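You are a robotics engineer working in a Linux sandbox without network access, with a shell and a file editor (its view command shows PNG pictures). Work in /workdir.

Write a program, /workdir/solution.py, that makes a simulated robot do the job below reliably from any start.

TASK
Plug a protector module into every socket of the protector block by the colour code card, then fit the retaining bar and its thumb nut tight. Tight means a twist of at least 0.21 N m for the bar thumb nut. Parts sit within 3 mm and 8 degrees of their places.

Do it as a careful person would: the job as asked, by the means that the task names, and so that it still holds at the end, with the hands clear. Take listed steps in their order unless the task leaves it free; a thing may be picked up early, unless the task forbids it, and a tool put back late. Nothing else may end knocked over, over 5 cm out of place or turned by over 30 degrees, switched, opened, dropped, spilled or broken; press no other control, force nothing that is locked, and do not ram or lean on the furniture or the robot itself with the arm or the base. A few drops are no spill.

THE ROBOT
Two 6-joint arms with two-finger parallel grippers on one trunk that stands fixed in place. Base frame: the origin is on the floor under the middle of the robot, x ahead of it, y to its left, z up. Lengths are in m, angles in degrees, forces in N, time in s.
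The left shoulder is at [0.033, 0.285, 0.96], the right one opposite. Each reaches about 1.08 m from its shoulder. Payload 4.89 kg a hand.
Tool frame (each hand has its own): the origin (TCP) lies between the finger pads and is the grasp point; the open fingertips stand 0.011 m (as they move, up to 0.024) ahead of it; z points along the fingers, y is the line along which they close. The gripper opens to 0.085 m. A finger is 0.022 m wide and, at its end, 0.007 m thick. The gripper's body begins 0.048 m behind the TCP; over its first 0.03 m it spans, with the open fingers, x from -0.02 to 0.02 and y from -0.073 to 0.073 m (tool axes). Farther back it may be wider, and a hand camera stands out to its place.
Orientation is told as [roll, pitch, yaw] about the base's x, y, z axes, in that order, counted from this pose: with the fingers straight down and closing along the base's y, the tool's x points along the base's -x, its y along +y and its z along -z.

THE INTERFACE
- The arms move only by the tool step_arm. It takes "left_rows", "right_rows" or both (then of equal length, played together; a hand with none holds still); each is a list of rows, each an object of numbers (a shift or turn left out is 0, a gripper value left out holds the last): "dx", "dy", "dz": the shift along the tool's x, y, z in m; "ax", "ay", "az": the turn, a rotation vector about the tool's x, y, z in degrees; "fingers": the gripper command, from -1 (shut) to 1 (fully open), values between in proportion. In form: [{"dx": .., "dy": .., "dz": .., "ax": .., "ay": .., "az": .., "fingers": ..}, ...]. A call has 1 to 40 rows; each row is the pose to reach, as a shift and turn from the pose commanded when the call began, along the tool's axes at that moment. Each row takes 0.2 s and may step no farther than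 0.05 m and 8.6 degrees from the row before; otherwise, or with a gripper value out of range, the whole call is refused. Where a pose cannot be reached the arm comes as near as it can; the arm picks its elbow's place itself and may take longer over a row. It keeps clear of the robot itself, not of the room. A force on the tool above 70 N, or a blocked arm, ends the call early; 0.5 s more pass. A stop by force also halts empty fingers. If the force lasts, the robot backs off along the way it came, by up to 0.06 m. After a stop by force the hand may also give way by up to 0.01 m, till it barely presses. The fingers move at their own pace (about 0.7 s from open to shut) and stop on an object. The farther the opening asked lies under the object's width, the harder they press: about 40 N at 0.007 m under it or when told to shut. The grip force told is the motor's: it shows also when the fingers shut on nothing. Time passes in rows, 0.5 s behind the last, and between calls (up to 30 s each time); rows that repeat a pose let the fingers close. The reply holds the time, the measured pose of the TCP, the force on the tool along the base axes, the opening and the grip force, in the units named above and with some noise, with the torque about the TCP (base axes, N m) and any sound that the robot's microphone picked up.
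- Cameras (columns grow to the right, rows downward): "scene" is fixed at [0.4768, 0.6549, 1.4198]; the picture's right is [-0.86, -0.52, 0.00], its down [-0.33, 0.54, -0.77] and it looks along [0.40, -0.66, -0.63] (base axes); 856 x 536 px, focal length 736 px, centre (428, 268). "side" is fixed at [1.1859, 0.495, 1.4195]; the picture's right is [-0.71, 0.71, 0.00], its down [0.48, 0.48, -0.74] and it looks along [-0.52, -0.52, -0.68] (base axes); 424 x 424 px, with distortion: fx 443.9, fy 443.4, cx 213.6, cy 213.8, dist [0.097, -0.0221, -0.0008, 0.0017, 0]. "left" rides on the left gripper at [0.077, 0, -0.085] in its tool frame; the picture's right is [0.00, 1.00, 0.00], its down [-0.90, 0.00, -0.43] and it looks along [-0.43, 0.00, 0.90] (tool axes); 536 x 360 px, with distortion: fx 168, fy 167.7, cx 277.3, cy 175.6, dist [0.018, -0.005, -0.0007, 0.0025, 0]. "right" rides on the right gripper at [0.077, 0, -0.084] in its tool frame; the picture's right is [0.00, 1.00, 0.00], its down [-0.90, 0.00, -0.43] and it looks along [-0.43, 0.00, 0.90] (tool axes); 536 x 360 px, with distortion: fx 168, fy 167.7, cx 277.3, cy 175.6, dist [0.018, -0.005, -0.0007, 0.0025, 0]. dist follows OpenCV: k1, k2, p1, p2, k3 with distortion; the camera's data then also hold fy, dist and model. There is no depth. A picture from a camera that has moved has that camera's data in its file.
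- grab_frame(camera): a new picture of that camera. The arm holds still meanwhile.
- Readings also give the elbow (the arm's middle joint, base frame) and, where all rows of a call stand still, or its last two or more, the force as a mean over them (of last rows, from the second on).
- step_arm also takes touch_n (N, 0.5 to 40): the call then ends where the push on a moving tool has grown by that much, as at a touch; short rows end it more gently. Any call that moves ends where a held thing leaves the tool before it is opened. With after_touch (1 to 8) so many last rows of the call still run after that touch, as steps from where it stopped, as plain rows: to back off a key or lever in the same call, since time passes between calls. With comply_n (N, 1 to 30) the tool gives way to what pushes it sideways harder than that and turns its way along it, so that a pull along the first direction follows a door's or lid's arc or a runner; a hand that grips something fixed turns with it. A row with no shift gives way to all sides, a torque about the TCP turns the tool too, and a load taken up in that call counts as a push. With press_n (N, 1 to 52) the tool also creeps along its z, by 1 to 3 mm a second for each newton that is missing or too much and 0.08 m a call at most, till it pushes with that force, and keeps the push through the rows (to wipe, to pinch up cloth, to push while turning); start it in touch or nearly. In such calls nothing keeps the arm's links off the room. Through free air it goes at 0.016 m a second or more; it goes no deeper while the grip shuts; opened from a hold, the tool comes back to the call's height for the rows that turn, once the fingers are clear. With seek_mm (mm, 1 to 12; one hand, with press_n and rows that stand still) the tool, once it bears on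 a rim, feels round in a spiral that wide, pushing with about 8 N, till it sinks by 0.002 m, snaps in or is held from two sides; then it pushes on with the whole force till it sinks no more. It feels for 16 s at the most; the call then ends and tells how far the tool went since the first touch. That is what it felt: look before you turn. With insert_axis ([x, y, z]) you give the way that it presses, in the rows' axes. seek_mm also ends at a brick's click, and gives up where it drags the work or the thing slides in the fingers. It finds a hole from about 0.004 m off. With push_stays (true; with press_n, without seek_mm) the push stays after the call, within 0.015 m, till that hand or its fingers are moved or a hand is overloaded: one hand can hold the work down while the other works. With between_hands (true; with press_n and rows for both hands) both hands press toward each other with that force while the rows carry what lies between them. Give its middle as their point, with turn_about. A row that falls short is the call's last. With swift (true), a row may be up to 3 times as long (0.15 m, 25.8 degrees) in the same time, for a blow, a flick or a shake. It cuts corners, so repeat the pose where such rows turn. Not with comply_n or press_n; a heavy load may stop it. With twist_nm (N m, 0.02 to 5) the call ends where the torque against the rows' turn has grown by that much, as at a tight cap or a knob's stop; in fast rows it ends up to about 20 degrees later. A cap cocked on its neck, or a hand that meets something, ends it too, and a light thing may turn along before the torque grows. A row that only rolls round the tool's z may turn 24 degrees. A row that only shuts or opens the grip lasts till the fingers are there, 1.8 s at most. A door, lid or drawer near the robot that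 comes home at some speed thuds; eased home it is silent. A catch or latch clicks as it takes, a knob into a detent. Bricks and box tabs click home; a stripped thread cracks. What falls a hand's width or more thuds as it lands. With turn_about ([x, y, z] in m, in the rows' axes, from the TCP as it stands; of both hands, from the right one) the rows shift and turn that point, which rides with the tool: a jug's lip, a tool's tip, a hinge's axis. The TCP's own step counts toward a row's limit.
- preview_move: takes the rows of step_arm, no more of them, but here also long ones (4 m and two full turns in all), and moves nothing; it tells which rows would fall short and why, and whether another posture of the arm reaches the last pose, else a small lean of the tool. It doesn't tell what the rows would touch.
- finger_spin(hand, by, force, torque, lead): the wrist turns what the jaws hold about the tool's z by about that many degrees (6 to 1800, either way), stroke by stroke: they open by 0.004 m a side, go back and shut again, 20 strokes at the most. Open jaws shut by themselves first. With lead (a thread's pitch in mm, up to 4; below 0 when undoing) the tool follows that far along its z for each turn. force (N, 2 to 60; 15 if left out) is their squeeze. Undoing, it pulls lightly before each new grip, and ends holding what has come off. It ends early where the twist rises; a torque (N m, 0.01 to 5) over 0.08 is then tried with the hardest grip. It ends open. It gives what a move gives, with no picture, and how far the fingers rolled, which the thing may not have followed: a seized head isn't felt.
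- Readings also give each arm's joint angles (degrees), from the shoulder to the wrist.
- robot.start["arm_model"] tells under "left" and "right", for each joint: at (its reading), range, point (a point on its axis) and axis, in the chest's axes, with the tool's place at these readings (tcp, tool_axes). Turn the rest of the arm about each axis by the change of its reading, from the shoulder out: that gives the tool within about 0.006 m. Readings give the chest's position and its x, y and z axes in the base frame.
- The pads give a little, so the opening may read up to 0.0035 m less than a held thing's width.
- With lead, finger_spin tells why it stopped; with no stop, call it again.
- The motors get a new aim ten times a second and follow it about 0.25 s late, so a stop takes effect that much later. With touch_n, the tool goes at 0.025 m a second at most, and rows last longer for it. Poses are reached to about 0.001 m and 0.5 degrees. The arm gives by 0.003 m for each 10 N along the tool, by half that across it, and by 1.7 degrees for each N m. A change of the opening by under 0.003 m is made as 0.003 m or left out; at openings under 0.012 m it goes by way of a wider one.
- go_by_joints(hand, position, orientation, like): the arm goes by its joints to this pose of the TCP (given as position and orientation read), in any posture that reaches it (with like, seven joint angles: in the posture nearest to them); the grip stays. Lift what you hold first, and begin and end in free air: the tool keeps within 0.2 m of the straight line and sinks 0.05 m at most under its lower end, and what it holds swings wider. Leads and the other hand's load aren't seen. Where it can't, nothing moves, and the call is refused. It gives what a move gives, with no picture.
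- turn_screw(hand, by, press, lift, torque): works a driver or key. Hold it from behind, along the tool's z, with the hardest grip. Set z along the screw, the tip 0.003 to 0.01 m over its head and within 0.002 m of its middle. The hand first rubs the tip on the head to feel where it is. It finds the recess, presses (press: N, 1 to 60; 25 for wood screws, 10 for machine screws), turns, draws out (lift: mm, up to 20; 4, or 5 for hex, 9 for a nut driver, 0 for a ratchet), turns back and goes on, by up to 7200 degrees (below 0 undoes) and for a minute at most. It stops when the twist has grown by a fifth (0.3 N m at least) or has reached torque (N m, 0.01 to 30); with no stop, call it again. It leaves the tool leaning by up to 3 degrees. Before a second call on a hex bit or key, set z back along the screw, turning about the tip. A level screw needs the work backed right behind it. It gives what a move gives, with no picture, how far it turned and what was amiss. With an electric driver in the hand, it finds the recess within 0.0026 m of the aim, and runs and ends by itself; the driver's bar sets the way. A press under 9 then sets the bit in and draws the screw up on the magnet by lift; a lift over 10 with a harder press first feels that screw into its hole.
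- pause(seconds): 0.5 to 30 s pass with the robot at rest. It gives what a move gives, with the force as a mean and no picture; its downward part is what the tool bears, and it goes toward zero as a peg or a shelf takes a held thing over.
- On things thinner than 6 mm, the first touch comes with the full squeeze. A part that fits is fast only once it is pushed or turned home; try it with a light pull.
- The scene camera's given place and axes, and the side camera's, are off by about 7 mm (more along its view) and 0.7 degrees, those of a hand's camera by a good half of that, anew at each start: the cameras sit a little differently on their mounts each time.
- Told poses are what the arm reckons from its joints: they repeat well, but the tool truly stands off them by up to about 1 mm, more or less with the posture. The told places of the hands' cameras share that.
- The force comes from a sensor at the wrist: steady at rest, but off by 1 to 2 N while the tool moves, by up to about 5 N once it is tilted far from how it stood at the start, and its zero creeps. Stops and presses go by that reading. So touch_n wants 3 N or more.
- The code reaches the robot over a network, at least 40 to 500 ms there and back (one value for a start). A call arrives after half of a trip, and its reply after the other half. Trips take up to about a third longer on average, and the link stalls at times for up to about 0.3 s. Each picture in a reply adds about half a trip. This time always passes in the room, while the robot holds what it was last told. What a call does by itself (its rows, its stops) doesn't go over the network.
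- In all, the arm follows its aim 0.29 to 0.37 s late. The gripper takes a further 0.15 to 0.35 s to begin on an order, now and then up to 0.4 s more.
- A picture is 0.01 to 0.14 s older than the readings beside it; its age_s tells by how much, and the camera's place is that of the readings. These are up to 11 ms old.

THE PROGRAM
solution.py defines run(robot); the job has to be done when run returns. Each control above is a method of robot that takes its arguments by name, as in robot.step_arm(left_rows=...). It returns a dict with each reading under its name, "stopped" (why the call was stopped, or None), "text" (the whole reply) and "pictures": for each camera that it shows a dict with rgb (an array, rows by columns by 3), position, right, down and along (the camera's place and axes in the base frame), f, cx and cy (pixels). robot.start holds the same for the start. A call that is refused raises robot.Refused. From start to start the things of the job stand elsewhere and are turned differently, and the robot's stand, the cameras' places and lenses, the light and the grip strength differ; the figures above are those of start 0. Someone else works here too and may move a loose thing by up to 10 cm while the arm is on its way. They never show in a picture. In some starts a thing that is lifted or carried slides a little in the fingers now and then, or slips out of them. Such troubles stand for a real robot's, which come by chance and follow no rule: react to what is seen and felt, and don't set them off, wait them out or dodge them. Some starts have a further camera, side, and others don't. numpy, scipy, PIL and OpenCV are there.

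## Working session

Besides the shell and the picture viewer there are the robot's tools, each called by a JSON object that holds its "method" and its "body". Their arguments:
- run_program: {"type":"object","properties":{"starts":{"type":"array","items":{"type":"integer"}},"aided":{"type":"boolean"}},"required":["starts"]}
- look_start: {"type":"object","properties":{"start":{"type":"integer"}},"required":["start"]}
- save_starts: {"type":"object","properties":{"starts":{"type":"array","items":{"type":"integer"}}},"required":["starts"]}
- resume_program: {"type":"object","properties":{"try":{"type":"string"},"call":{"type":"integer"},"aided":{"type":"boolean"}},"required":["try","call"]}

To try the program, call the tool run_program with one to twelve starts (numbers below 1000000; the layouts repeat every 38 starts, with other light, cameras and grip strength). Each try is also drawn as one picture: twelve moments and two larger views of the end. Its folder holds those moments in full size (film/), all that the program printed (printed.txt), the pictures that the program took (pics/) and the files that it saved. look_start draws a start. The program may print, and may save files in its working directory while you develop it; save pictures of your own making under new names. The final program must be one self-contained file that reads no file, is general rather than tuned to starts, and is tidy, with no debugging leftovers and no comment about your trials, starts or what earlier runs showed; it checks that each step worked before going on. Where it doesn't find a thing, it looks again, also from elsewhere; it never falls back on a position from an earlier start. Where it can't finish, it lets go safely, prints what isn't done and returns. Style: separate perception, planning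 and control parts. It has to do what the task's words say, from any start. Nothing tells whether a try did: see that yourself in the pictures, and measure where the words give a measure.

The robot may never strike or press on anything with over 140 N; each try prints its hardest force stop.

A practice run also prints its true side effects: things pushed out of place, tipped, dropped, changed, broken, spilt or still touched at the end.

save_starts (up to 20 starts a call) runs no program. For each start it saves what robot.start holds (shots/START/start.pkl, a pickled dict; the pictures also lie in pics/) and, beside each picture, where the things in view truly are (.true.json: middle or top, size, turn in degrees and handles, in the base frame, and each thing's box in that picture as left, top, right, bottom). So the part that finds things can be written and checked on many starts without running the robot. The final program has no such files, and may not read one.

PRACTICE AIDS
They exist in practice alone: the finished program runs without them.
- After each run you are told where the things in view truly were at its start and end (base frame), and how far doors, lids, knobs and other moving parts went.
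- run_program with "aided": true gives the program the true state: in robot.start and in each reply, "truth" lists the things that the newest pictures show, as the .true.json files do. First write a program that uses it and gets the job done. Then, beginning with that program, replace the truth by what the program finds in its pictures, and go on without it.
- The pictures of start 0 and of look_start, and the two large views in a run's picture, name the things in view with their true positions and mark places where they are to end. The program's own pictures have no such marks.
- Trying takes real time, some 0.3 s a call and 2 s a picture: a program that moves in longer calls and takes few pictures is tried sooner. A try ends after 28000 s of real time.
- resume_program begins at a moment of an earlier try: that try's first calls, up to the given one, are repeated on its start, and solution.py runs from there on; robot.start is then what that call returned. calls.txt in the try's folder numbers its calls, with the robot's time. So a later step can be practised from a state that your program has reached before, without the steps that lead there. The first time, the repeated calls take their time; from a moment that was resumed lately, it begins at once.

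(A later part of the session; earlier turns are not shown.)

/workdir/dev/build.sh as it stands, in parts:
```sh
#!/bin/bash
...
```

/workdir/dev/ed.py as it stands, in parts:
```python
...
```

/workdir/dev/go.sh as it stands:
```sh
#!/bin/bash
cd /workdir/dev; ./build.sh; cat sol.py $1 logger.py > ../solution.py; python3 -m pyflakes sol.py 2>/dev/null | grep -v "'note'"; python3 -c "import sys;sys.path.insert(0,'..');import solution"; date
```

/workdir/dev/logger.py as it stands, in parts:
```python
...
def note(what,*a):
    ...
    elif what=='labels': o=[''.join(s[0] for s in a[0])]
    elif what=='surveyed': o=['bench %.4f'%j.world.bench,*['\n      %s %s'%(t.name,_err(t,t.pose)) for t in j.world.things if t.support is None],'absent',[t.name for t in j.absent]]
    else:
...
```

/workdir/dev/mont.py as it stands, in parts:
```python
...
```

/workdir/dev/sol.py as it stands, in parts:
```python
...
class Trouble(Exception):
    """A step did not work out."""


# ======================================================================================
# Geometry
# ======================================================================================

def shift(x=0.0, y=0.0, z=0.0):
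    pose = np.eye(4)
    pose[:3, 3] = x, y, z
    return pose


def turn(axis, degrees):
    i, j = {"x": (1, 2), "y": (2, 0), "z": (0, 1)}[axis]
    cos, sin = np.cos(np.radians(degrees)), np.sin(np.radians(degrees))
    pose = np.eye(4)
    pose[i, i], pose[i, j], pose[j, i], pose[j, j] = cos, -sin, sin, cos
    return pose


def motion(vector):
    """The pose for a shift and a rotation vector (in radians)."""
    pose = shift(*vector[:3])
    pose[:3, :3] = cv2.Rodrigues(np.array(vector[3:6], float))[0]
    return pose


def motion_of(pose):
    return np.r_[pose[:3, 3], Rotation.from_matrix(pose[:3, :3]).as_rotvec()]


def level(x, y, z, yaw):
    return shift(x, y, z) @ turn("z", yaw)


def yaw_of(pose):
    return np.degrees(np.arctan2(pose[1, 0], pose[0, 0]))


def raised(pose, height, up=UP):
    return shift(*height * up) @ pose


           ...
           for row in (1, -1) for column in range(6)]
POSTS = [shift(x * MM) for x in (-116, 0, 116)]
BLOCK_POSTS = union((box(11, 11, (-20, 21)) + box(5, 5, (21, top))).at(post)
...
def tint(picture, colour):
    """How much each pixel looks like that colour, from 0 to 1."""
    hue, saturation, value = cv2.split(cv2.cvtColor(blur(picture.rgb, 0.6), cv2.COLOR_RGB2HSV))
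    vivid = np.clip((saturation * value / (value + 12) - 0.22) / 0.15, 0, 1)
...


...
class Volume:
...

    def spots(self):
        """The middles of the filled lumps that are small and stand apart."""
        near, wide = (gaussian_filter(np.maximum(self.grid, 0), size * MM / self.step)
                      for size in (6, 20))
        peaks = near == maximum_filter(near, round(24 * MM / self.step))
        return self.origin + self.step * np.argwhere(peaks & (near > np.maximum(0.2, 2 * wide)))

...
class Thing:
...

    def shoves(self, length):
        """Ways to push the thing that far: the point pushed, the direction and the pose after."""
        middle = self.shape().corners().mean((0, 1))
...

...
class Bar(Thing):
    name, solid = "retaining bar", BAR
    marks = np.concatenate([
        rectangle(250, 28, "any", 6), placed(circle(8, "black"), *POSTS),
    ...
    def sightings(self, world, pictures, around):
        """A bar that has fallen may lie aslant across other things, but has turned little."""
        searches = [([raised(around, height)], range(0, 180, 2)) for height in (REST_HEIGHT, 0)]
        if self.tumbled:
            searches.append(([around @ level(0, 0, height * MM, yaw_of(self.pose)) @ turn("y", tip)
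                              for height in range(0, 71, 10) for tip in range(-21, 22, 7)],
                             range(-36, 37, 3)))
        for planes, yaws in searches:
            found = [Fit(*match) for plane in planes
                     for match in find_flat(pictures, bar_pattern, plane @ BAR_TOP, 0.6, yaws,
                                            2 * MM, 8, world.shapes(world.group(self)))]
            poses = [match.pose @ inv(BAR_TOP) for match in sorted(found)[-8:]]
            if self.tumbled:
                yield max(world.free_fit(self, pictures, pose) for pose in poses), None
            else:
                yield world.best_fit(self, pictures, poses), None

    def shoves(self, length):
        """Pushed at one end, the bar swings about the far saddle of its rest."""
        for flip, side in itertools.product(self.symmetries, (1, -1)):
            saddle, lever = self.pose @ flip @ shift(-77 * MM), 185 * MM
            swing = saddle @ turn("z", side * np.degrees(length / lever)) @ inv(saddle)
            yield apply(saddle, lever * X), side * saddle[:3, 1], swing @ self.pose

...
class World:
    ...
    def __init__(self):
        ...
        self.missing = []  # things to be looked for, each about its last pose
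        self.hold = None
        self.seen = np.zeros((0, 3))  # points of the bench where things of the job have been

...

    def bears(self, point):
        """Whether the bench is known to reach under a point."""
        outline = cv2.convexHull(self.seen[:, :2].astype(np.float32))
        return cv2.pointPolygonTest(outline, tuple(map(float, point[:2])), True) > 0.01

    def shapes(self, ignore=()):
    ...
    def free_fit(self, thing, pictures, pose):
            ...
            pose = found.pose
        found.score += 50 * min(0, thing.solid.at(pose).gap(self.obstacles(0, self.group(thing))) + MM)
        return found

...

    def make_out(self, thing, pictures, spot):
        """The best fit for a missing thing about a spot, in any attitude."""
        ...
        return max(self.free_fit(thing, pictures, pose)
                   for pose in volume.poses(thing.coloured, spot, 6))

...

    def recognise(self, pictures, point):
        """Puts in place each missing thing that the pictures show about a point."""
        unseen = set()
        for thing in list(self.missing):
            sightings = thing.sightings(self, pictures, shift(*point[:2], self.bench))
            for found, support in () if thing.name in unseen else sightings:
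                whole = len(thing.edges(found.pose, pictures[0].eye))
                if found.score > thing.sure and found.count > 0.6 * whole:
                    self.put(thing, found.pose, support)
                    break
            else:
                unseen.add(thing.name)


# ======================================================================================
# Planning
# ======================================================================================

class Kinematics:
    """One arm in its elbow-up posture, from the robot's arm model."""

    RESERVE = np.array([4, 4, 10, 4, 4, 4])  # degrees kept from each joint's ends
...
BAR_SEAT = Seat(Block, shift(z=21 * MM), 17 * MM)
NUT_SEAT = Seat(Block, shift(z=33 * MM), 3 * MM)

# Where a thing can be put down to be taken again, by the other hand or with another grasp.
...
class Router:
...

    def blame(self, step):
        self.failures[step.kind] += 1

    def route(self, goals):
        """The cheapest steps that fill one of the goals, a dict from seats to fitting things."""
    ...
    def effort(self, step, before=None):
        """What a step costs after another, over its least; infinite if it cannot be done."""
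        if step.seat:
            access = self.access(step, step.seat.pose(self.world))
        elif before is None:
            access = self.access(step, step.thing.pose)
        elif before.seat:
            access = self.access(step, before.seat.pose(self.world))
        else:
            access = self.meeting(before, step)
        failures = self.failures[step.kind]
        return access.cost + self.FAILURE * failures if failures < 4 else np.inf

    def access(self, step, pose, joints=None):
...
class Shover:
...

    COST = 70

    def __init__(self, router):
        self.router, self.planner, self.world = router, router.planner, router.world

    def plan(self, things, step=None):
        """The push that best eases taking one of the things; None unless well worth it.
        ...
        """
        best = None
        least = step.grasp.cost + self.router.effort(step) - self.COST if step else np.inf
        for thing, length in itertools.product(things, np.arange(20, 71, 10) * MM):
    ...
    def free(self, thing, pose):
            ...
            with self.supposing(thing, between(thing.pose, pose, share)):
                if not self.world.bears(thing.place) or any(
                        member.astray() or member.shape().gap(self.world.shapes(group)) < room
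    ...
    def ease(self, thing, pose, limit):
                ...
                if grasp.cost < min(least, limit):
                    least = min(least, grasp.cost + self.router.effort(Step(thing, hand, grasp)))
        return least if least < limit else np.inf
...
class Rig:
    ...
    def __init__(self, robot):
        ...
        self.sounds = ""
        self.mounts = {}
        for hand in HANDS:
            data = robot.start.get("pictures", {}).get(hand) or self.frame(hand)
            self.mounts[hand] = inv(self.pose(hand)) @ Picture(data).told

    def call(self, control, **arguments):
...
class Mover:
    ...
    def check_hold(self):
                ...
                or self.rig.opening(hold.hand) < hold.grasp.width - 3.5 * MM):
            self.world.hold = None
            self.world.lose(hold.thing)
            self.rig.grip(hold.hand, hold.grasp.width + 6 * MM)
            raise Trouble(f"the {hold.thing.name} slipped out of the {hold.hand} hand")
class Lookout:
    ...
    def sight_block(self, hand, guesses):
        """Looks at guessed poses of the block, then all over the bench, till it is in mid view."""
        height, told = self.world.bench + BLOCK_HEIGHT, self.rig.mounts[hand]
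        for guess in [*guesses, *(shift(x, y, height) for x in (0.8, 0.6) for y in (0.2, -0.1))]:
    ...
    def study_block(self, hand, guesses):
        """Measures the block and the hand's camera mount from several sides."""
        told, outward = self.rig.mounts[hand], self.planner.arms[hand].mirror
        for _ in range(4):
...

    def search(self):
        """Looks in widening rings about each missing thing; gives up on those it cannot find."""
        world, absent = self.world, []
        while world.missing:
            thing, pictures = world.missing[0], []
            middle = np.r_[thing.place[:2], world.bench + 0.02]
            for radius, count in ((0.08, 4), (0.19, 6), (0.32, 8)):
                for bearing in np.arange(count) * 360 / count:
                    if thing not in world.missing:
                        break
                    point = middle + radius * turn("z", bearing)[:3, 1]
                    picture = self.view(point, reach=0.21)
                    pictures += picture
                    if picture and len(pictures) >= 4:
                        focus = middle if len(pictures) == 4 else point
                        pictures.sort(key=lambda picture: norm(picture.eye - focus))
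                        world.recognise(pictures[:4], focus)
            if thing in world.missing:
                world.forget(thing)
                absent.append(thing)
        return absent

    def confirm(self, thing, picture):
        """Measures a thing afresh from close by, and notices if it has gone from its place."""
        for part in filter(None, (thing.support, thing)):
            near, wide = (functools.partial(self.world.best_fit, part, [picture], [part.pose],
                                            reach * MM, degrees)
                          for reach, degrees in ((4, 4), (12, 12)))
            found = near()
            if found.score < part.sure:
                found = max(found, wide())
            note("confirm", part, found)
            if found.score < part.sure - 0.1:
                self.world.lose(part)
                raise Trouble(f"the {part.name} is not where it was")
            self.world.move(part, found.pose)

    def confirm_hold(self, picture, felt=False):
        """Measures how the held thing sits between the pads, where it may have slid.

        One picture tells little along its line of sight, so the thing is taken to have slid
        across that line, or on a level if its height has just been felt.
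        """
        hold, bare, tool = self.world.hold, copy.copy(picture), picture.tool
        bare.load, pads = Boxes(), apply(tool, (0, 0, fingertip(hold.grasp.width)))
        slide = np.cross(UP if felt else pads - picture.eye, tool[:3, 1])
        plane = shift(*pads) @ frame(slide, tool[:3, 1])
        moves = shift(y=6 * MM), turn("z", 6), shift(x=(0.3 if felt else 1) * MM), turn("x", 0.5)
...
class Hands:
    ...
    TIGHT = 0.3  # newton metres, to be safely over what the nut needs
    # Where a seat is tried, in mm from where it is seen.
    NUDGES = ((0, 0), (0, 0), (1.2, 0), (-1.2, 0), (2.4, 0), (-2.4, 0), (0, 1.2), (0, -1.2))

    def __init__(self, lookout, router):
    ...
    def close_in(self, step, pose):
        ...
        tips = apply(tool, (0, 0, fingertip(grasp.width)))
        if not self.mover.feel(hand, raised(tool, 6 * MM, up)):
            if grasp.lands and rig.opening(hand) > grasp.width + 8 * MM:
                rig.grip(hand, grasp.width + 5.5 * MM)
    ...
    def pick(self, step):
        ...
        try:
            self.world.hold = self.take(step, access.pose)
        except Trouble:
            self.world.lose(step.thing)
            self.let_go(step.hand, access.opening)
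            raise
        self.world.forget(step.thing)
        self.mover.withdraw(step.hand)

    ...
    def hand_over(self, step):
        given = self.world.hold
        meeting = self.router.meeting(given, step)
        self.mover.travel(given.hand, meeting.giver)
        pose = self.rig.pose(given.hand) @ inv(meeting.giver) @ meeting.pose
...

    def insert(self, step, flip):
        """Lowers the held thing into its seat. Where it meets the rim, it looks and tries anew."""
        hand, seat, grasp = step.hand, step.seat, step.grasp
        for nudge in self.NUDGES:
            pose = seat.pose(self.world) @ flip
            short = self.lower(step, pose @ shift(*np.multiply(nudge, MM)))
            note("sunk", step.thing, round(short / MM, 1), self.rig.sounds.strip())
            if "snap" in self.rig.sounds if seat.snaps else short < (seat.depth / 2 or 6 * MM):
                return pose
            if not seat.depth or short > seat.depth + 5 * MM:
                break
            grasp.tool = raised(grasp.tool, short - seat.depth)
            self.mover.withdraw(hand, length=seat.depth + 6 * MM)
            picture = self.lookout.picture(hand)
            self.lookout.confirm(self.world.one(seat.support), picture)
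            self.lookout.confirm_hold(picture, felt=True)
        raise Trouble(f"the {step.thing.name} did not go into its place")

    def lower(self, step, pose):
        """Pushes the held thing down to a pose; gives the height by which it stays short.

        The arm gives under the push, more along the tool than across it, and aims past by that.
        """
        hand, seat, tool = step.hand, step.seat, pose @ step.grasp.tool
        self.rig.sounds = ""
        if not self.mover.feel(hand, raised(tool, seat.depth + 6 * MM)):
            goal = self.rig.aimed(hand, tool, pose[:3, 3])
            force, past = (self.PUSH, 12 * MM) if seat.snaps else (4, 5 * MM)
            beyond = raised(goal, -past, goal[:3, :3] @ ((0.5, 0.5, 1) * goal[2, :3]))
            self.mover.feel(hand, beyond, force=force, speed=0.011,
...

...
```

View /workdir/v/s.png

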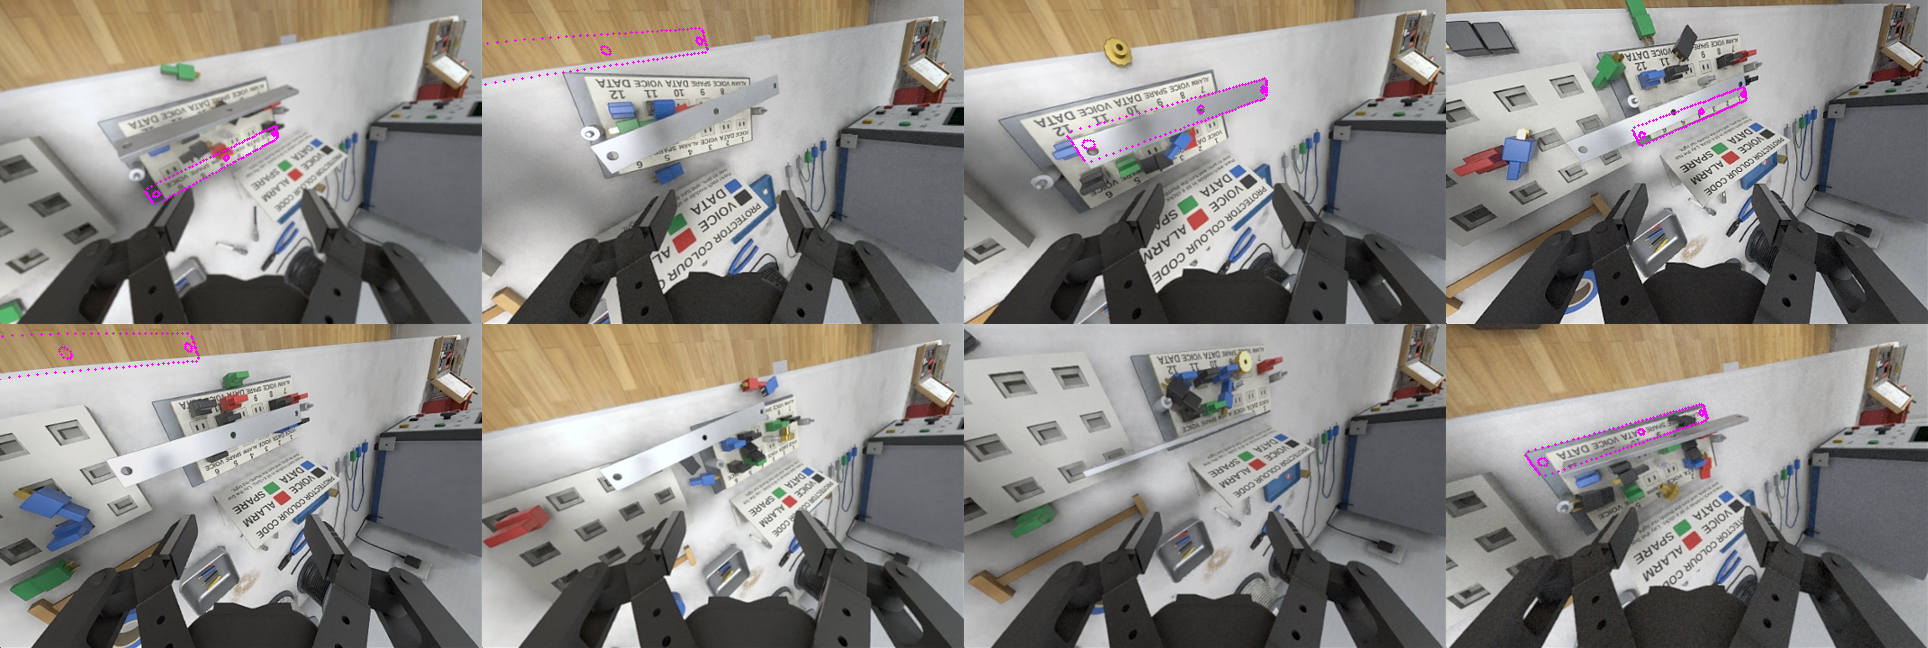

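```bash
cd /workdir/dev && python3 - <<'EOF'
from ed import *
cut('25','''        """A bar that has fallen may lie aslant''','''    def shoves(self, length):
        """Pushed''','''        if self.tumbled:
            yield self.fallen(world, pictures, around), None
        for height in (REST_HEIGHT, 0):
            found = find_flat(pictures, bar_pattern, raised(around, height) @ BAR_TOP, 0.6,
                              range(0, 180, 2), 2 * MM, 8, world.shapes(world.group(self)))
            yield world.best_fit(self, pictures, [pose @ inv(BAR_TOP) for _, pose in found]), None

    def fallen(self, world, pictures, around):
        """The best fit for a bar that lies anyhow, from any two of its holes."""
        holes, poses = world.volume(self, pictures, around[:3, 3], 0.44, 2.5 * MM).spots(1.5), []
        for first, second in itertools.permutations(holes, 2):
            way = unit(second - first)
            poses += [shift(*first) @ frame(np.cross(UP, way), UP - way[2] * way) @ shift(ahead)
                      @ turn("x", roll) @ inv(BAR_TOP)
                      for ahead in (0, POST_PITCH) for roll in range(-75, 76, 25)
                      if abs(norm(second - first) - POST_PITCH - ahead) < 4 * MM]
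        return max((world.free_fit(self, pictures, pose) for pose in poses),
                   default=Fit(0.0, self.pose))

''')
sub('15','POSTS = [shift(x * MM) for x in (-116, 0, 116)]','POST_PITCH = 116 * MM\nPOSTS = [shift(k * POST_PITCH) for k in (-1, 0, 1)]')
sub('25','''    name, solid = "retaining bar", BAR
''','''    name, solid, colour = "retaining bar", BAR, "hole"
''')
sub('24','''    """How much each pixel looks like that colour, from 0 to 1."""
''','''    """How much each pixel looks like that colour, or like a small dark hole, from 0 to 1."""
    if colour == "hole":
        tone, ring = blur(picture.tone, 1), cv2.circle(np.zeros((15, 15), np.uint8), (7, 7), 7, 1)
        return np.clip((cv2.erode(tone, ring) - tone - 0.05) / 0.15, 0, 1)
''')
sub('24','''    def spots(self):
        """The middles of the filled lumps that are small and stand apart."""
        near, wide = (gaussian_filter(np.maximum(self.grid, 0), size * MM / self.step)
                      for size in (6, 20))
''','''    def spots(self, size=6):
        """The middles of the filled lumps that stand apart, when blurred by that many mm."""
        near, wide = (gaussian_filter(np.maximum(self.grid, 0), scale * size * MM / self.step)
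                      for scale in (1, 3.3))
''')
sub('25','volume.poses(thing.coloured, spot, 6)','volume.poses(thing.coloured, spot, count)')
sub('25','def make_out(self, thing, pictures, spot):','def make_out(self, thing, pictures, spot, count=12):')
EOF
./build.sh; (python3 td.py bar > /tmp/a1 2>&1 & python3 td.py m > /tmp/a2 2>&1 & wait); cat /tmp/a1; tr '|' '\n' < /tmp/a2 | grep -v " 0\.[78]"
```

```text
[0.0, np.float64(0.29), np.float64(0.73)] 5 None 0.73 err 92.0 tilt 0/63 8s
[np.float64(0.78), np.float64(0.62), np.float64(0.36)] 11 None 0.78 err 1.8 tilt 3/3 13s
[np.float64(0.81), np.float64(0.33), np.float64(0.37)] 17 None 0.81 err 0.5 tilt 6/7 8s
[np.float64(0.83), np.float64(0.42), np.float64(0.4)] 22 None 0.83 err 0.6 tilt 10/10 11s
[np.float64(0.87), np.float64(0.31), np.float64(0.35)] 27 None 0.87 err 0.8 tilt 3/3 9s
[np.float64(0.82), np.float64(0.34), np.float64(0.48)] 34 None 0.82 err 1.3 tilt 2/2 12s
[0.0, np.float64(0.4), np.float64(0.41)] 40 None 0.41 err 165.3 tilt 0/90 5s
[0.0, np.float64(0.3), np.float64(0.67)] 46 None 0.67 err 57.5 tilt 0/71 7s
 16 None 0.57 err 1.1 tilt 178/180 5s
 32 black 0.27 err 6.1 tilt 38/34 2s 
 33 None 0.69 err 1.4 tilt 88/90 3s
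35 black 0.66 err 0.9 tilt 65/67 3s 
 45 None 0.68 err 0.9 tilt 87/90 3s
```

View /workdir/v/s.png

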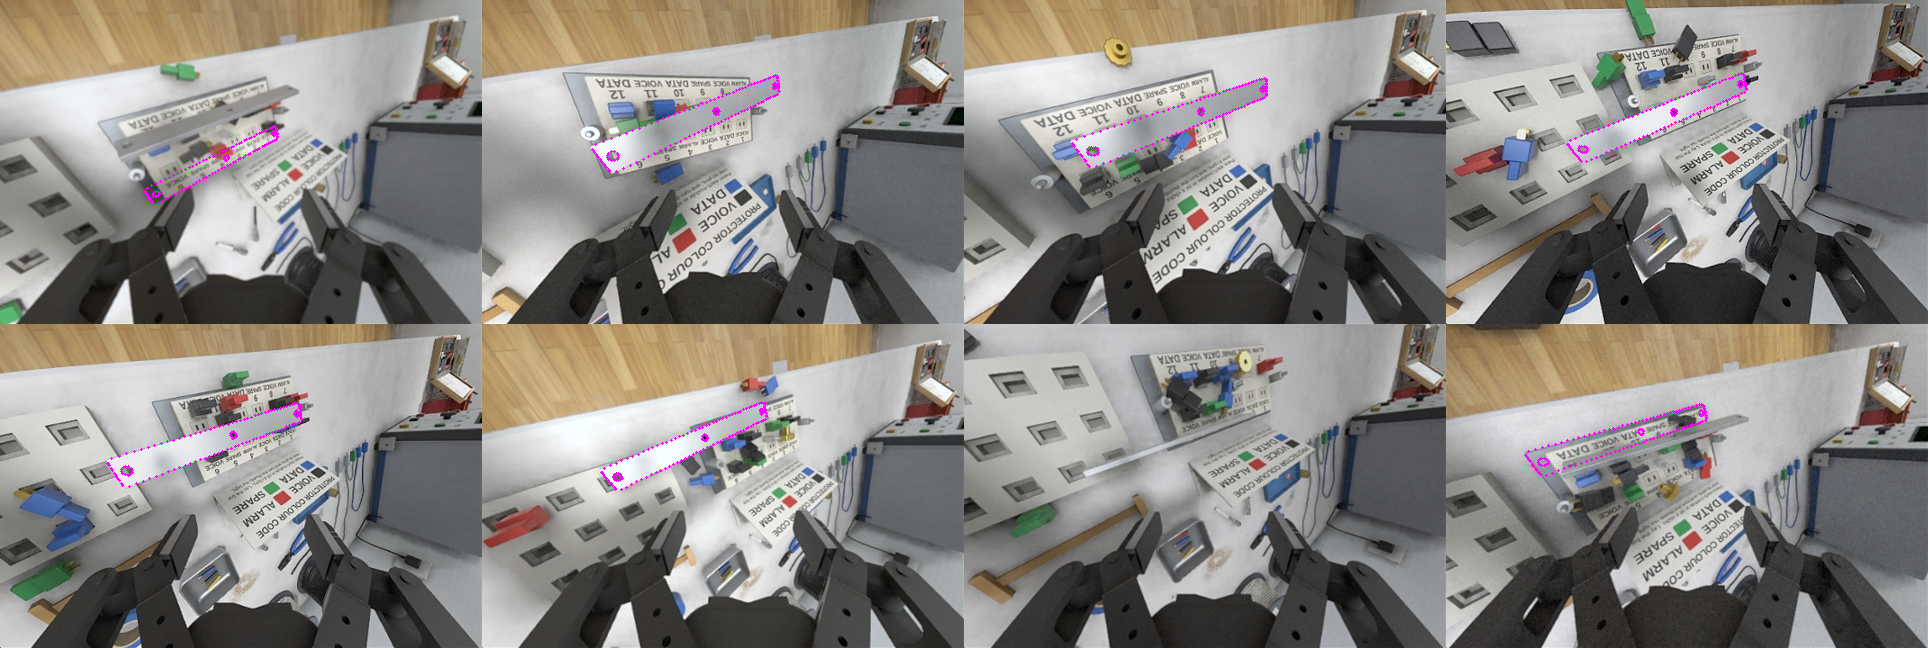

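```bash
cd /workdir/dev && python3 - <<'EOF'
from ed import *
cut('25','    def recognise(self, pictures, point):',None,'''    def recognise(self, pictures, point):
        """Puts in place each missing thing that the pictures show about a point."""
        unseen = set()
        for thing in list(self.missing):
            if thing.name not in unseen:
                sightings = thing.sightings(self, pictures, shift(*point[:2], self.bench))
                if not any(self.accept(thing, *sighting) for sighting in sightings):
                    unseen.add(thing.name)

    def accept(self, thing, found, support):
        """Puts a missing thing at a fitted pose if that is convincing; tells whether it is."""
        whole = len(thing.edges(found.pose, found.pose[:3, 3] + (0.05, 0.05, 0.2)))
        others = self.shapes([support, *self.group(thing)])
        convincing = (found.score > thing.sure and found.count > 0.6 * whole
                      and thing.solid.at(found.pose).gap(others) > -6 * MM)
        if convincing:
            self.put(thing, found.pose, support)
        return convincing


''')
sub('25','''        self.hold = None
        self.seen''','''        self.absent = []  # things that were looked for in vain
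        self.hold = None  # the step by which a hand holds a thing
        self.seen''')
sub('25','''    def bears(self, point):
        """Whether the bench is known to reach under a point."""
        outline = cv2.convexHull(self.seen[:, :2].astype(np.float32))
        return cv2.pointPolygonTest(outline, tuple(map(float, point[:2])), True) > 0.01
''','''    def inset(self, point):
        """How far a point lies inside the part of the bench where things have been."""
        outline = cv2.convexHull(self.seen[:, :2].astype(np.float32))
        return cv2.pointPolygonTest(outline, tuple(map(float, point[:2])), True)
''')
sub('46','if not self.world.bears(thing.place) or any(','if self.world.inset(thing.place) < 0.01 or any(')
cut('62','    def search(self):','    def confirm(self, thing, picture):','''    def search(self):
        """Looks for each missing thing, and gives up on those that it cannot find."""
        world = self.world
        while world.missing:
            thing = world.missing[0]
            self.seek(thing)
            if thing in world.missing:
                world.forget(thing)
                world.absent.append(thing)

    def seek(self, thing):
        """Looks in widening rings about where a thing was, till it is found."""
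        world, pictures, studied = self.world, [], []
        middle = np.r_[thing.place[:2], world.bench + 0.02]
        points = [middle + radius * turn("z", 360 * k / count)[:3, 1]
                  for radius, count in ((0.08, 4), (0.19, 6), (0.32, 8)) for k in range(count)]
        for point in points[:4] + [point for point in points[4:] if world.inset(point) > -0.2]:
            picture = self.view(point, reach=0.21)
            pictures += picture
            if picture and len(pictures) >= 4:
                focus = middle if len(pictures) == 4 else point
                pictures.sort(key=lambda picture: norm(picture.eye - focus))
                if thing.tumbled and isinstance(thing, (Module, Nut)):
                    self.study(thing, pictures[:4], focus, studied)
                world.recognise(pictures[:4], focus)
            if thing not in world.missing:
                return

    def study(self, thing, pictures, focus, studied):
        """Has a close look from all round at the likeliest lumps of a small thing's colour."""
        world = self.world
        spots = [spot for spot in world.volume(thing, pictures, focus, 0.36, 4 * MM).spots()
                 if world.inset(spot) > -0.15 and all(norm(spot - old) > 0.02 for old in studied)]
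        spots.sort(key=lambda spot: norm(spot - thing.place)
                   - world.make_out(thing, pictures, spot, count=5).score)
        for spot in spots[:2]:
            studied.append(spot)
            if close_ups := self.circle(spot):
                found = world.make_out(thing, close_ups, spot)
                note("studied", thing, found, len(spots))
                if world.accept(thing, found, world.under(found.pose)):
                    return

''')
sub('62','''    def confirm_hold(self''','''    def inspect(self, things):
        """Looks at the block from two sides, and notices which of the things are not seated."""
        world, block = self.world, self.world.one(Block)
        pictures = sum((self.view(apply(block.pose, (side * 0.04, 0, 0.03)), reach=0.16,
                                  side=UP - 0.4 * X + 0.5 * side * block.pose[:3, 0])
                        for side in (-1, 1)), [])
        for picture in pictures:
            self.confirm(block, picture)
        for thing in things:
            found = world.free_fit(thing, pictures, thing.pose)
            note("inspected", thing, found, round(thing.offset(found.pose) / MM, 1))

    def confirm_hold(self''')
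sub('25','''        found.score += 50 * min(0, thing.solid.at(pose).gap(self.obstacles(0, self.group(thing))) + MM)
''','''        others = self.obstacles(0, [thing.support, *self.group(thing)])
        found.score += 50 * min(0, thing.solid.at(pose).gap(others) + MM)
''')
cut('62','''        One picture tells little''','''        plane = shift(*pads)''','''        One picture tells little along its line of sight, so the thing is taken to have slid
        across that line, or more nearly on a level if its height has just been felt.
        """
        hold, bare, tool = self.world.hold, copy.copy(picture), picture.tool
        bare.load, pads = Boxes(), apply(tool, (0, 0, fingertip(hold.grasp.width)))
        slide = np.cross(unit(pads - picture.eye) - felt * UP, tool[:3, 1])
''')
# ---- hands
sub('64','''    # Where a seat is tried, in mm from where it is seen.
    NUDGES = ((0, 0), (0, 0), (1.2, 0), (-1.2, 0), (2.4, 0), (-2.4, 0), (0, 1.2), (0, -1.2))
''','''    # Where a seat is tried, in mm from where it is seen: a honeycomb, longest along the pads.
    NUDGES = sorted(((0.65 * x, 1.1 * y) for x in range(-6, 7) for y in range(-2, 3)
                     if (x + y) % 2 == 0), key=lambda nudge: np.hypot(nudge[0], 1.6 * nudge[1]))[:17]
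''')
sub('64','''        if not self.mover.feel(hand, raised(tool, 6 * MM, up)):
''','''        stops = (30, 6) if up[2] < 0.98 else (6,)
        if not any(self.mover.feel(hand, raised(tool, stop * MM, up)) for stop in stops):
''')
sub('64','''            self.world.hold = self.take(step, access.pose)
        except Trouble:
            self.world.lose(step.thing)
            self.let_go(step.hand, access.opening)
            raise
        self.world.forget(step.thing)
''','''            self.world.lift(self.take(step, access.pose))
        except Trouble:
            self.world.lose(step.thing)
            self.let_go(step.hand, access.opening)
            raise
''')
sub('64','''        meeting = self.router.meeting(given, step)
''','''        meeting = self.router.meeting(given, step)
''')
sub('64','''        self.world.hold = None
        self.world.put(step.thing, pose, self.world.one(step.seat.support))
''','''        self.world.hold, step.thing.fast = None, step.seat.snaps
        self.world.put(step.thing, pose, self.world.one(step.seat.support))
''')
cut('64','    def insert(self, step, flip):','    def lower(self','''    def insert(self, step, flip):
        """Lowers the held thing into its seat. Where it meets the rim, it looks and tries anew.

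        Beside a shallow seat the rim is touched first, to tell by how much the thing sinks.
        """
        hand, seat, grasp = step.hand, step.seat, step.grasp
        gauges = 0 < seat.depth < 7 * MM
        for count, nudge in enumerate([(0, 3 * gauges), *self.NUDGES]):
            pose = seat.pose(self.world) @ flip
            short = self.lower(step, pose @ shift(*np.multiply(nudge, MM)))
            note("sunk", step.thing, round(short / MM, 1), self.rig.sounds.strip(), nudge)
            if (count or not gauges) and self.is_home(step, pose, short):
                return pose
            if not seat.depth or short > seat.depth + 5 * MM:
                break
            if not count and short > seat.depth - 4 * MM:
                grasp.tool = raised(grasp.tool, short - seat.depth)
            self.mover.withdraw(hand, length=seat.depth + 6 * MM)
            if count % 6 == 0:
                picture = self.lookout.picture(hand)
                self.lookout.confirm(self.world.one(seat.support), picture)
                self.lookout.confirm_hold(picture, felt=True)
        grasp.exact = False
        self.mover.withdraw(hand)
        raise Trouble(f"the {step.thing.name} did not go into its place")

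    def is_home(self, step, pose, short):
        """Whether the held thing is in its seat. The bar may tip up in the fingers unfelt."""
        if step.seat.snaps:
            return "snap" in self.rig.sounds
        if step.seat is BAR_SEAT and short < 4 * MM:
            self.lookout.confirm_hold(self.lookout.picture(step.hand))
            self.mover.check_hold()
            return angle(step.thing.pose, pose) < 1.5
        return short < (min(step.seat.depth / 2, 4 * MM) or 6 * MM)

''')
cut('64','    def tighten(self, step):',None,'''    def shove(self, shove):
        hand = shove.hand
        self.mover.travel(hand, self.planner.hover(shove.start, hand_solid(0)), opening=0)
        self.mover.feel(hand, shove.start)
        if distance(self.rig.pose(hand), shove.start) < 3 * MM:
            self.mover.feel(hand, shove.end, force=10, then=[shove.end])
            self.world.move(shove.thing, shove.pose)
            self.mover.withdraw(hand, unit((shove.start - shove.end)[:3, 3]), 4 * MM)
        self.world.lose(shove.thing)
        self.mover.withdraw(hand)

    def tighten(self, step):
        """Runs the nut down its stud till the twist is reached."""
        access = self.arrive(step)
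        self.close_in(step, access.pose)
        for _ in range(6):
            stopped = self.rig.call("finger_spin", hand=step.hand, by=900, lead=1.0,
                                    torque=self.TIGHT)
            note("spun", step.thing, stopped, self.rig.reading.get("fingers rolled"), self.rig.pose(step.hand)[2, 3])
            if stopped:
                break
        self.mover.withdraw(step.hand)
        if "torque" not in (stopped or ""):
            raise Trouble("the thumb nut did not come tight")


''')
EOF
cat ../runs/012_start19/printed.txt | head -30 | cut -c1-400; python3 - <<'EOF'
import sys;sys.path.insert(0,'/workdir/dev')
from lg import *
L=load('012*start19')
for e in L:
    if e['kind']=='call' and e['control']=='finger_spin': print({k:v for k,v in e['read'].items() if k!='truth' and 'right' not in k and 'chest' not in k},named(e['read'].get('truth',[]),'nut'))
print(named(L[-1]['read']['truth'],'nut'))
EOF
```

```text
{'stopped': None, 'time': 699.4, 'left_position': [0.8826, 0.2545, 0.8318], 'left_orientation': [0.1, 0.5, -135.2], 'left_force': [1.0, 0.1, 0.3], 'left_mean force': [0.78, 0.11, 0.32], 'left_moment': [-0.03, 0.17, -0.01], 'left_grip_width': 0.0413, 'left_finger_force': 0.0, 'left_joint angles': [2.3, 56.4, 0.0, 51.7, 108.5, 90.3, -132.9], 'left_elbow': [0.4141, 0.3989, 1.1948], 'fingers rolled': 900.0, 'strokes': 6} [{'name': 'bar thumb nut', 'centre': [0.883, 0.255, 0.807], 'size': [0.028, 0.028, 0.025], 'yaw': -59.0, 'tilt': 0, 'foot_top_z': [0.795, 0.82]}]
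{'stopped': None, 'time': 762.2, 'left_position': [0.8823, 0.2547, 0.8299], 'left_orientation': [1.1, 0.4, -135.5], 'left_force': [0.9, -0.3, 0.6], 'left_mean force': [0.77, -0.24, 0.53], 'left_moment': [0.01, 0.16, -0.03], 'left_grip_width': 0.0413, 'left_finger_force': 0.0, 'left_joint angles': [2.0, 56.1, 0.0, 52.9, 110.0, 89.6, -133.4], 'left_elbow': [0.4119, 0.4001, 1.197], 'fingers rolled': 900.0, 'strokes': 6} [{'name': 'bar thumb nut', 'centre': [0.883, 0.255, 0.805], 'size': [0.028, 0.028, 0.025], 'yaw': 120.0, 'tilt': 0, 'foot_top_z': [0.792, 0.817]}]
{'stopped': 'the twist at the wrist rose to the torque asked for', 'time': 799.9, 'left_position': [0.8827, 0.255, 0.8285], 'left_orientation': [0.8, -0.6, -98.1], 'left_force': [0.5, 0.0, -0.1], 'left_mean force': [0.72, -0.09, 0.0], 'left_moment': [0.01, 0.1, -0.02], 'left_grip_width': 0.0413, 'left_finger_force': 0.1, 'left_joint angles': [1.9, 56.3, 0.0, 52.5, 109.6, 89.3, -96.1], 'left_elbow': [0.4129, 0.4008, 1.1959], 'fingers rolled': 327.0, 'strokes': 4} [{'name': 'bar thumb nut', 'centre': [0.883, 0.255, 0.804], 'size': [0.028, 0.028, 0.025], 'yaw': 97.0, 'tilt': 0, 'foot_top_z': [0.791, 0.816]}]
[{'name': 'bar thumb nut', 'centre': [0.883, 0.255, 0.804], 'size': [0.028, 0.028, 0.025], 'yaw': 97.0, 'tilt': 0, 'foot_top_z': [0.791, 0.816]}]
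```

```bash
cd /workdir/dev && python3 - <<'EOF'
from ed import *
sub('10','''    """A step did not work out."""
''','''    """A step did not work out, and may be tried again."""


class Impasse(Exception):
    """There is no way to go on."""
''')
sub('60','''        self.mounts = {}
        for hand in HANDS:
            data = robot.start.get("pictures", {}).get(hand) or self.frame(hand)
            self.mounts[hand] = inv(self.pose(hand)) @ Picture(data).told
''','''        self.told_mounts = {
            hand: inv(self.pose(hand)) @ Picture(robot.start["pictures"][hand]).told
            for hand in HANDS}
        self.mounts = dict(self.told_mounts)
''')
sub('62','self.world.bench + BLOCK_HEIGHT, self.rig.mounts[hand]','self.world.bench + BLOCK_HEIGHT, self.rig.told_mounts[hand]')
sub('62','told, outward = self.rig.mounts[hand],','told, outward = self.rig.told_mounts[hand],')
sub('62','if thing.tumbled and isinstance(thing, (Module, Nut)):','if thing.tumbled and isinstance(thing, (Module, Nut)) and len(studied) < 8:')
sub('44','''NUT_SEAT = Seat(Block, shift(z=33 * MM), 3 * MM)
''','''NUT_SEAT = Seat(Block, shift(z=33 * MM), 3 * MM)  # at the start of the thread
NUT_HOME = Seat(Block, shift(z=27 * MM))  # down on the bar
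THREAD_PITCH = 1 * MM
''')
cut('64','    def tighten(self, step):',None,'''    def tighten(self, step):
        """Runs the nut down its stud till the twist is reached twice in a row."""
        nut, stops = step.thing, ["", ""]
        self.close_in(step, self.arrive(step).pose)
        rise = self.rig.pose(step.hand)[2, 3] - nut.place[2]
        for _ in range(6):
            left = self.rig.pose(step.hand)[2, 3] - rise - NUT_HOME.pose(self.world)[2, 3]
            degrees = float(np.clip(360 * (left + 1.2 * MM) / THREAD_PITCH, 60, 900))
            stops.append(self.rig.call("finger_spin", hand=step.hand, by=degrees,
                                       lead=THREAD_PITCH / MM, torque=self.TIGHT) or "")
            note("spun", step.thing, stops[-1], self.rig.reading.get("fingers rolled"), self.rig.pose(step.hand)[2, 3])
            nut.fast = all("torque asked" in stop for stop in stops[-2:])
            if nut.fast:
                break
        nut.pose = NUT_HOME.pose(self.world)
        self.mover.withdraw(step.hand)

    def abandon(self):
        """Sets the held thing down where it is, as a last resort."""
        hold, self.world.hold = self.world.hold, None
        self.rig.feel(hold.hand, raised(self.rig.pose(hold.hand),
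                                        self.world.bench - hold.thing.shape().bottom()))
        self.world.lose(hold.thing)
        self.let_go(hold.hand, hold.grasp.width + 6 * MM)


''')
sub('46','''        self.router, self.planner, self.world = router, router.planner, router.world
''','''        self.router, self.planner, self.world = router, router.planner, router.world
        self.tries = Counter()
''')
sub('46','''    COST = 70
''','''    COST, MOST_TRIES = 70, 5
''')
sub('46','''        best = None
        least =''','''        best, things = None, [thing for thing in things if self.tries[thing] < self.MOST_TRIES]
        least =''')
open('/workdir/src/70_job.py','w').write('''# ======================================================================================
# The job
# ======================================================================================

class Job:
    PATIENCE, MOST_STEPS = 14, 120  # setbacks in one stage; steps between two setbacks

    def __init__(self, robot):
        self.start, self.world, self.rig = robot.start, World(), Rig(robot)
        planner = Planner(robot.start, self.world, self.rig.mounts)
        self.router, self.mover = Router(planner), Mover(self.rig, planner)
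        self.shover, self.lookout = Shover(self.router), Lookout(self.mover)
        self.hands = Hands(self.lookout, self.router)
        self.sockets = {}  # the name of the module that each socket is to get
        self.second_looks = 2

    def do(self):
        stages = {"finding the parts and reading the card": self.survey,
                  "plugging in the modules": lambda: self.deliver(self.sockets),
                  "fitting the retaining bar": lambda: self.deliver({BAR_SEAT: Bar.name}),
                  "tightening the thumb nut": self.fasten}
        try:
            for name, stage in list(stages.items()):
                self.persist(stage)
                del stages[name]
            print("Done: every socket has its module, the bar is on and the thumb nut is tight.")
        except Impasse as impasse:
            print(f"Not done: {', '.join(stages)}; {impasse}.")
        with contextlib.suppress(Impasse):
            self.persist(self.stand_clear)

    def persist(self, stage):
        for _ in range(self.PATIENCE):
            try:
                return stage()
            except Trouble as trouble:
                print(f"Trying again: {trouble}.")
        raise Impasse("there were too many setbacks")

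    def survey(self):
        """Finds everything, and works out which colour each socket is to get."""
        world, lookout = self.world, self.lookout
        bench = shift(0.75, 0, world.bench + BLOCK_HEIGHT)
        guesses = [find_block(Picture(data), bench, 1.0, step=3 * MM)
                   for data in self.start["pictures"].values()]
        guesses = [pose for _, pose in sorted(guesses, key=lambda guess: -guess[0])]
        hand = "left" if guesses[0][1, 3] > 0 else "right"
        world.things, world.absent = [], []
        block, card, holder = world.missing = [Block(bench), Card(bench), Holder(bench)]
        first, pictures = lookout.study_block(hand, guesses)
        world.put(block, first)
        services = lookout.read(block, block.pose, pictures, [hand])
        note("labels", services)
        block.pose, more = lookout.study_block(OTHER[hand], [first])
        block.pose[2, 3] = (block.pose[2, 3] + first[2, 3]) / 2
        world.bench = block.pose[2, 3] - BLOCK_HEIGHT
        card.pose = holder.pose = block.pose
        world.recognise(pictures, block.place)
        world.recognise(more, block.place)
        lookout.search()
        if world.absent:
            raise Trouble(f"the {world.absent[0].name} was not found")
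        code = lookout.read(card, card.pose @ CARD_FACE, pictures + more)
        modules = [Module(holder.pose, code[service]) for service in services]
        self.sockets = {seat: module.name for seat, module in zip(SOCKET_SEATS, modules)}
        world.lose(holder)
        world.missing += [Bar(holder.pose), Nut(holder.pose), *modules]
        lookout.search()
        bar = world.one(Bar)
        if bar and bar.place[2] > world.bench + REST_HEIGHT / 2:
            world.put(Rest(bar.pose), bar.pose, bar)
        note("surveyed")

    def deliver(self, wanted):
        """Brings a thing of the wanted name to each seat, and sees that it is there."""
        world = self.world
        for _ in range(self.MOST_STEPS):
            self.lookout.search()
            seated = {seat: thing for seat, name in wanted.items() for thing in world.things
                      if thing.name == name and world.one(Block) and seat.holds(thing, world)}
            if len(seated) == len(wanted):
                return self.lookout.inspect(seated.values())
            loose = [thing for thing in world.things if thing not in seated.values()]
            loose += [world.hold.thing] if world.hold else []
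            goals = {seat: [thing for thing in loose if thing.name == name]
                     for seat, name in wanted.items() if seat not in seated}
            if not self.advance(goals):
                self.look_again(", ".join(wanted[seat] for seat in goals))
        raise Impasse("the work did not get on")

    def advance(self, goals):
        """Does the next step toward one of the goals; tells whether there is one."""
        step, hold = self.router.next_step(goals), self.world.hold
        if hold:
            step = step or self.router.set_aside(hold.thing)
        elif not step or self.router.awkwardness(step) > Shover.COST:
            things = list(dict.fromkeys(itertools.chain(*goals.values())))
            if clearing := self.router.make_room(things):
                step = clearing
            elif shove := self.shover.plan(things, step):
                note("shove", shove.thing, shove.hand, ((shove.end - shove.start)[:2, 3] / MM).round())
                self.shover.tries[shove.thing] += 1
                self.hands.shove(shove)
                return True
        if step:
            self.hands.perform(step)
        return bool(step)

    def look_again(self, lacking):
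        if not self.world.absent or not self.second_looks:
            raise Impasse(f"not found or not to be reached: {lacking}")
        self.second_looks -= 1
        while self.world.absent:
            self.world.lose(self.world.absent.pop(0))

    def fasten(self):
        """Sets the nut on its stud, unless it is on there, and turns it tight."""
        self.lookout.search()
        if not self.world.one(Nut) or not self.on_stud(self.world.one(Nut)):
            self.deliver({NUT_SEAT: Nut.name})
        nut = self.world.one(Nut)
        self.hands.tighten(min((Step(nut, hand, SPINNING_GRASP) for hand in HANDS),
                               key=self.router.effort))
        self.lookout.inspect([nut])
        if not nut.fast:
            raise Trouble("the thumb nut did not come tight")

    def on_stud(self, nut):
        return self.world.one(Block) and nut.offset(NUT_HOME.pose(self.world)) < 5 * MM

    def stand_clear(self):
        """Puts down what is held, and takes both hands away from the work."""
        while self.world.hold:
            if step := self.router.set_aside(self.world.hold.thing):
                self.hands.perform(step)
            else:
                self.hands.abandon()
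        for hand in HANDS:
            self.mover.park(hand)


def run(robot):
    Job(robot).do()
''')
sub('64','''        if step.seat:
            self.place(step)
        elif self.world.hold:
            self.hand_over(step)
        else:
            self.pick(step)
''','''        try:
            if step.seat:
                self.place(step)
            elif self.world.hold:
                self.hand_over(step)
            else:
                self.pick(step)
        except Trouble:
            self.router.failures[step.kind] += 1
            raise
''')
sub('44','''    def blame(self, step):
        self.failures[step.kind] += 1

''','''    def next_step(self, goals):
        route = self.route(goals)
        note("route", route)
        return route[0] if route else None

    def set_aside(self, thing):
        """The next step in putting a thing down on the holder."""
        return self.next_step({seat: [thing] for seat in RELAYS[type(thing)]})

    def make_room(self, things):
        """The first step in taking the nut from beside some things, if it lies there."""
        nut = self.world.one(Nut)
        if nut and nut not in things and nut.support is None:
            if nut.shape().gap(union(thing.shape() for thing in things), 0.06) < 0.06:
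                return self.set_aside(nut)
        return None

    def awkwardness(self, step):
        return step.grasp.cost + self.effort(step)

''')
sub('46','least = step.grasp.cost + self.router.effort(step) - self.COST if step else np.inf','least = self.router.awkwardness(step) - self.COST if step else np.inf')
sub('46','least = min(least, grasp.cost + self.router.effort(Step(thing, hand, grasp)))','least = min(least, self.router.awkwardness(Step(thing, hand, grasp)))')
sub('logger.py','j.absent','j.world.absent')
EOF
./build.sh; cat > tj.py <<'EOF'
# offline run of the job logic with perfect hands
from tq import *
import sol
sol.note=lambda *a:None
class FakeHands:
    def __init__(s,j): s.j=j;s.o=[]
    def perform(s,st):
        w=s.j.world;e=s.j.router.effort(st,w.hold)
        s.o.append((' |'+st.thing.name[:5] if not w.hold else '')+desc(st)+('[%.0f]'%e if e>30 else ''))
        if st.seat: w.hold=None;st.thing.fast=st.seat.snaps;w.put(st.thing,st.seat.pose(w),w.one(st.seat.support))
        else: w.lift(st)
    def shove(s,sh):
        s.o.append(' |SHOVE %s %s %s'%(sh.thing.name,sh.hand,((sh.end-sh.start)[:2,3]*1e3).round()));s.j.world.move(sh.thing,sh.pose)
    def search(s):pass
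    def inspect(s,t):pass
def job(s,w):
    j=Job.__new__(Job);j.world=w;j.router=Router(Planner(start(s),w,{}));j.shover=Shover(j.router);j.lookout=j.hands=FakeHands(j);j.second_looks=0;return j
if __name__=='__main__':
  for s in eval(sys.argv[1]):
    w=world_of(s);j=job(s,w);t0=time.time();W=[{k:f'{c} module' for k,c in zip(SOCKET_SEATS,WANT)},{BAR_SEAT:Bar.name},{NUT_SEAT:Nut.name}]
    if len(sys.argv)>2:
        W=W[1:]
        for m,k in zip(w.all(Module),SOCKET_SEATS): w.put(m,k.pose(w),w.one(Block));m.fast=True
    try:
        for want in W: j.deliver(want)
    except Impasse as e: j.hands.o.append(' IMPASSE %s'%e)
    print(s,'%.0fs'%(time.time()-t0),''.join(j.hands.o),flush=True)
EOF
python3 tj.py '[6,11,17,19,21,24,26,27,30,31,32,33,34,35,36,37]' bar
```

```text
6 1s  |SHOVE retaining bar right [-55.  -4.] |retai R:end+24>shelf |retai L:end>S |thumb R:hea-30>S
11 0s  |SHOVE retaining bar right [-45.  -3.] |retai R:end+24>S |thumb R:hea-30>S
17 0s  |SHOVE retaining bar right [-46.   1.] |retai R:end+12>S |thumb R:hea-20>S
19 1s  |thumb R:hea-10>shelf |SHOVE retaining bar right [-65.  -5.] |retai R:end+24>shelf |retai R:end+48>S |thumb L:hea-10>S
21 0s  |SHOVE retaining bar right [-35.   2.] |retai R:end+24>shelf[40] |retai L:end>S |thumb L:hea-20>S
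24 1s  |SHOVE retaining bar right [-56.  -1.] |retai R:end+12>S |thumb R:hea-20>S
26 1s  |SHOVE retaining bar right [-45.   0.] |retai R:end+24>shelf |retai L:end>S |thumb L:hea-30>S
27 0s  |SHOVE retaining bar right [-46.   0.] |retai R:end+24>S |thumb R:hea-20>S
30 1s  |SHOVE retaining bar right [-46.  -2.] |retai R:end+24>S |thumb R:hea-30>S
31 0s  |SHOVE retaining bar right [-46.   1.] |retai R:end+24>S |thumb R:hea-30>S
32 0s  |SHOVE retaining bar right [-45.  -5.] |retai R:end+24>S |thumb L:hea-20>S
33 0s  |SHOVE retaining bar right [-46.   2.] |retai R:end+24>S |thumb R:hea-20>S
34 1s  |SHOVE retaining bar right [-55.  -5.] |retai R:end+24>S |thumb R:hea-20>S
35 0s  |SHOVE retaining bar right [-36.  -1.] |retai R:end+12>shelf |retai L:end>S |thumb L:hea-30>S
36 0s  |SHOVE retaining bar right [-36.   2.] |retai R:end+24>S |thumb R:hea-20>S
37 0s  |SHOVE retaining bar right [-35.   3.] |retai R:end+24>S |thumb R:hea-30>S
```

```bash
cd /workdir/dev && ./go.sh
```

```text
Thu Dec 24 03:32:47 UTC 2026
```

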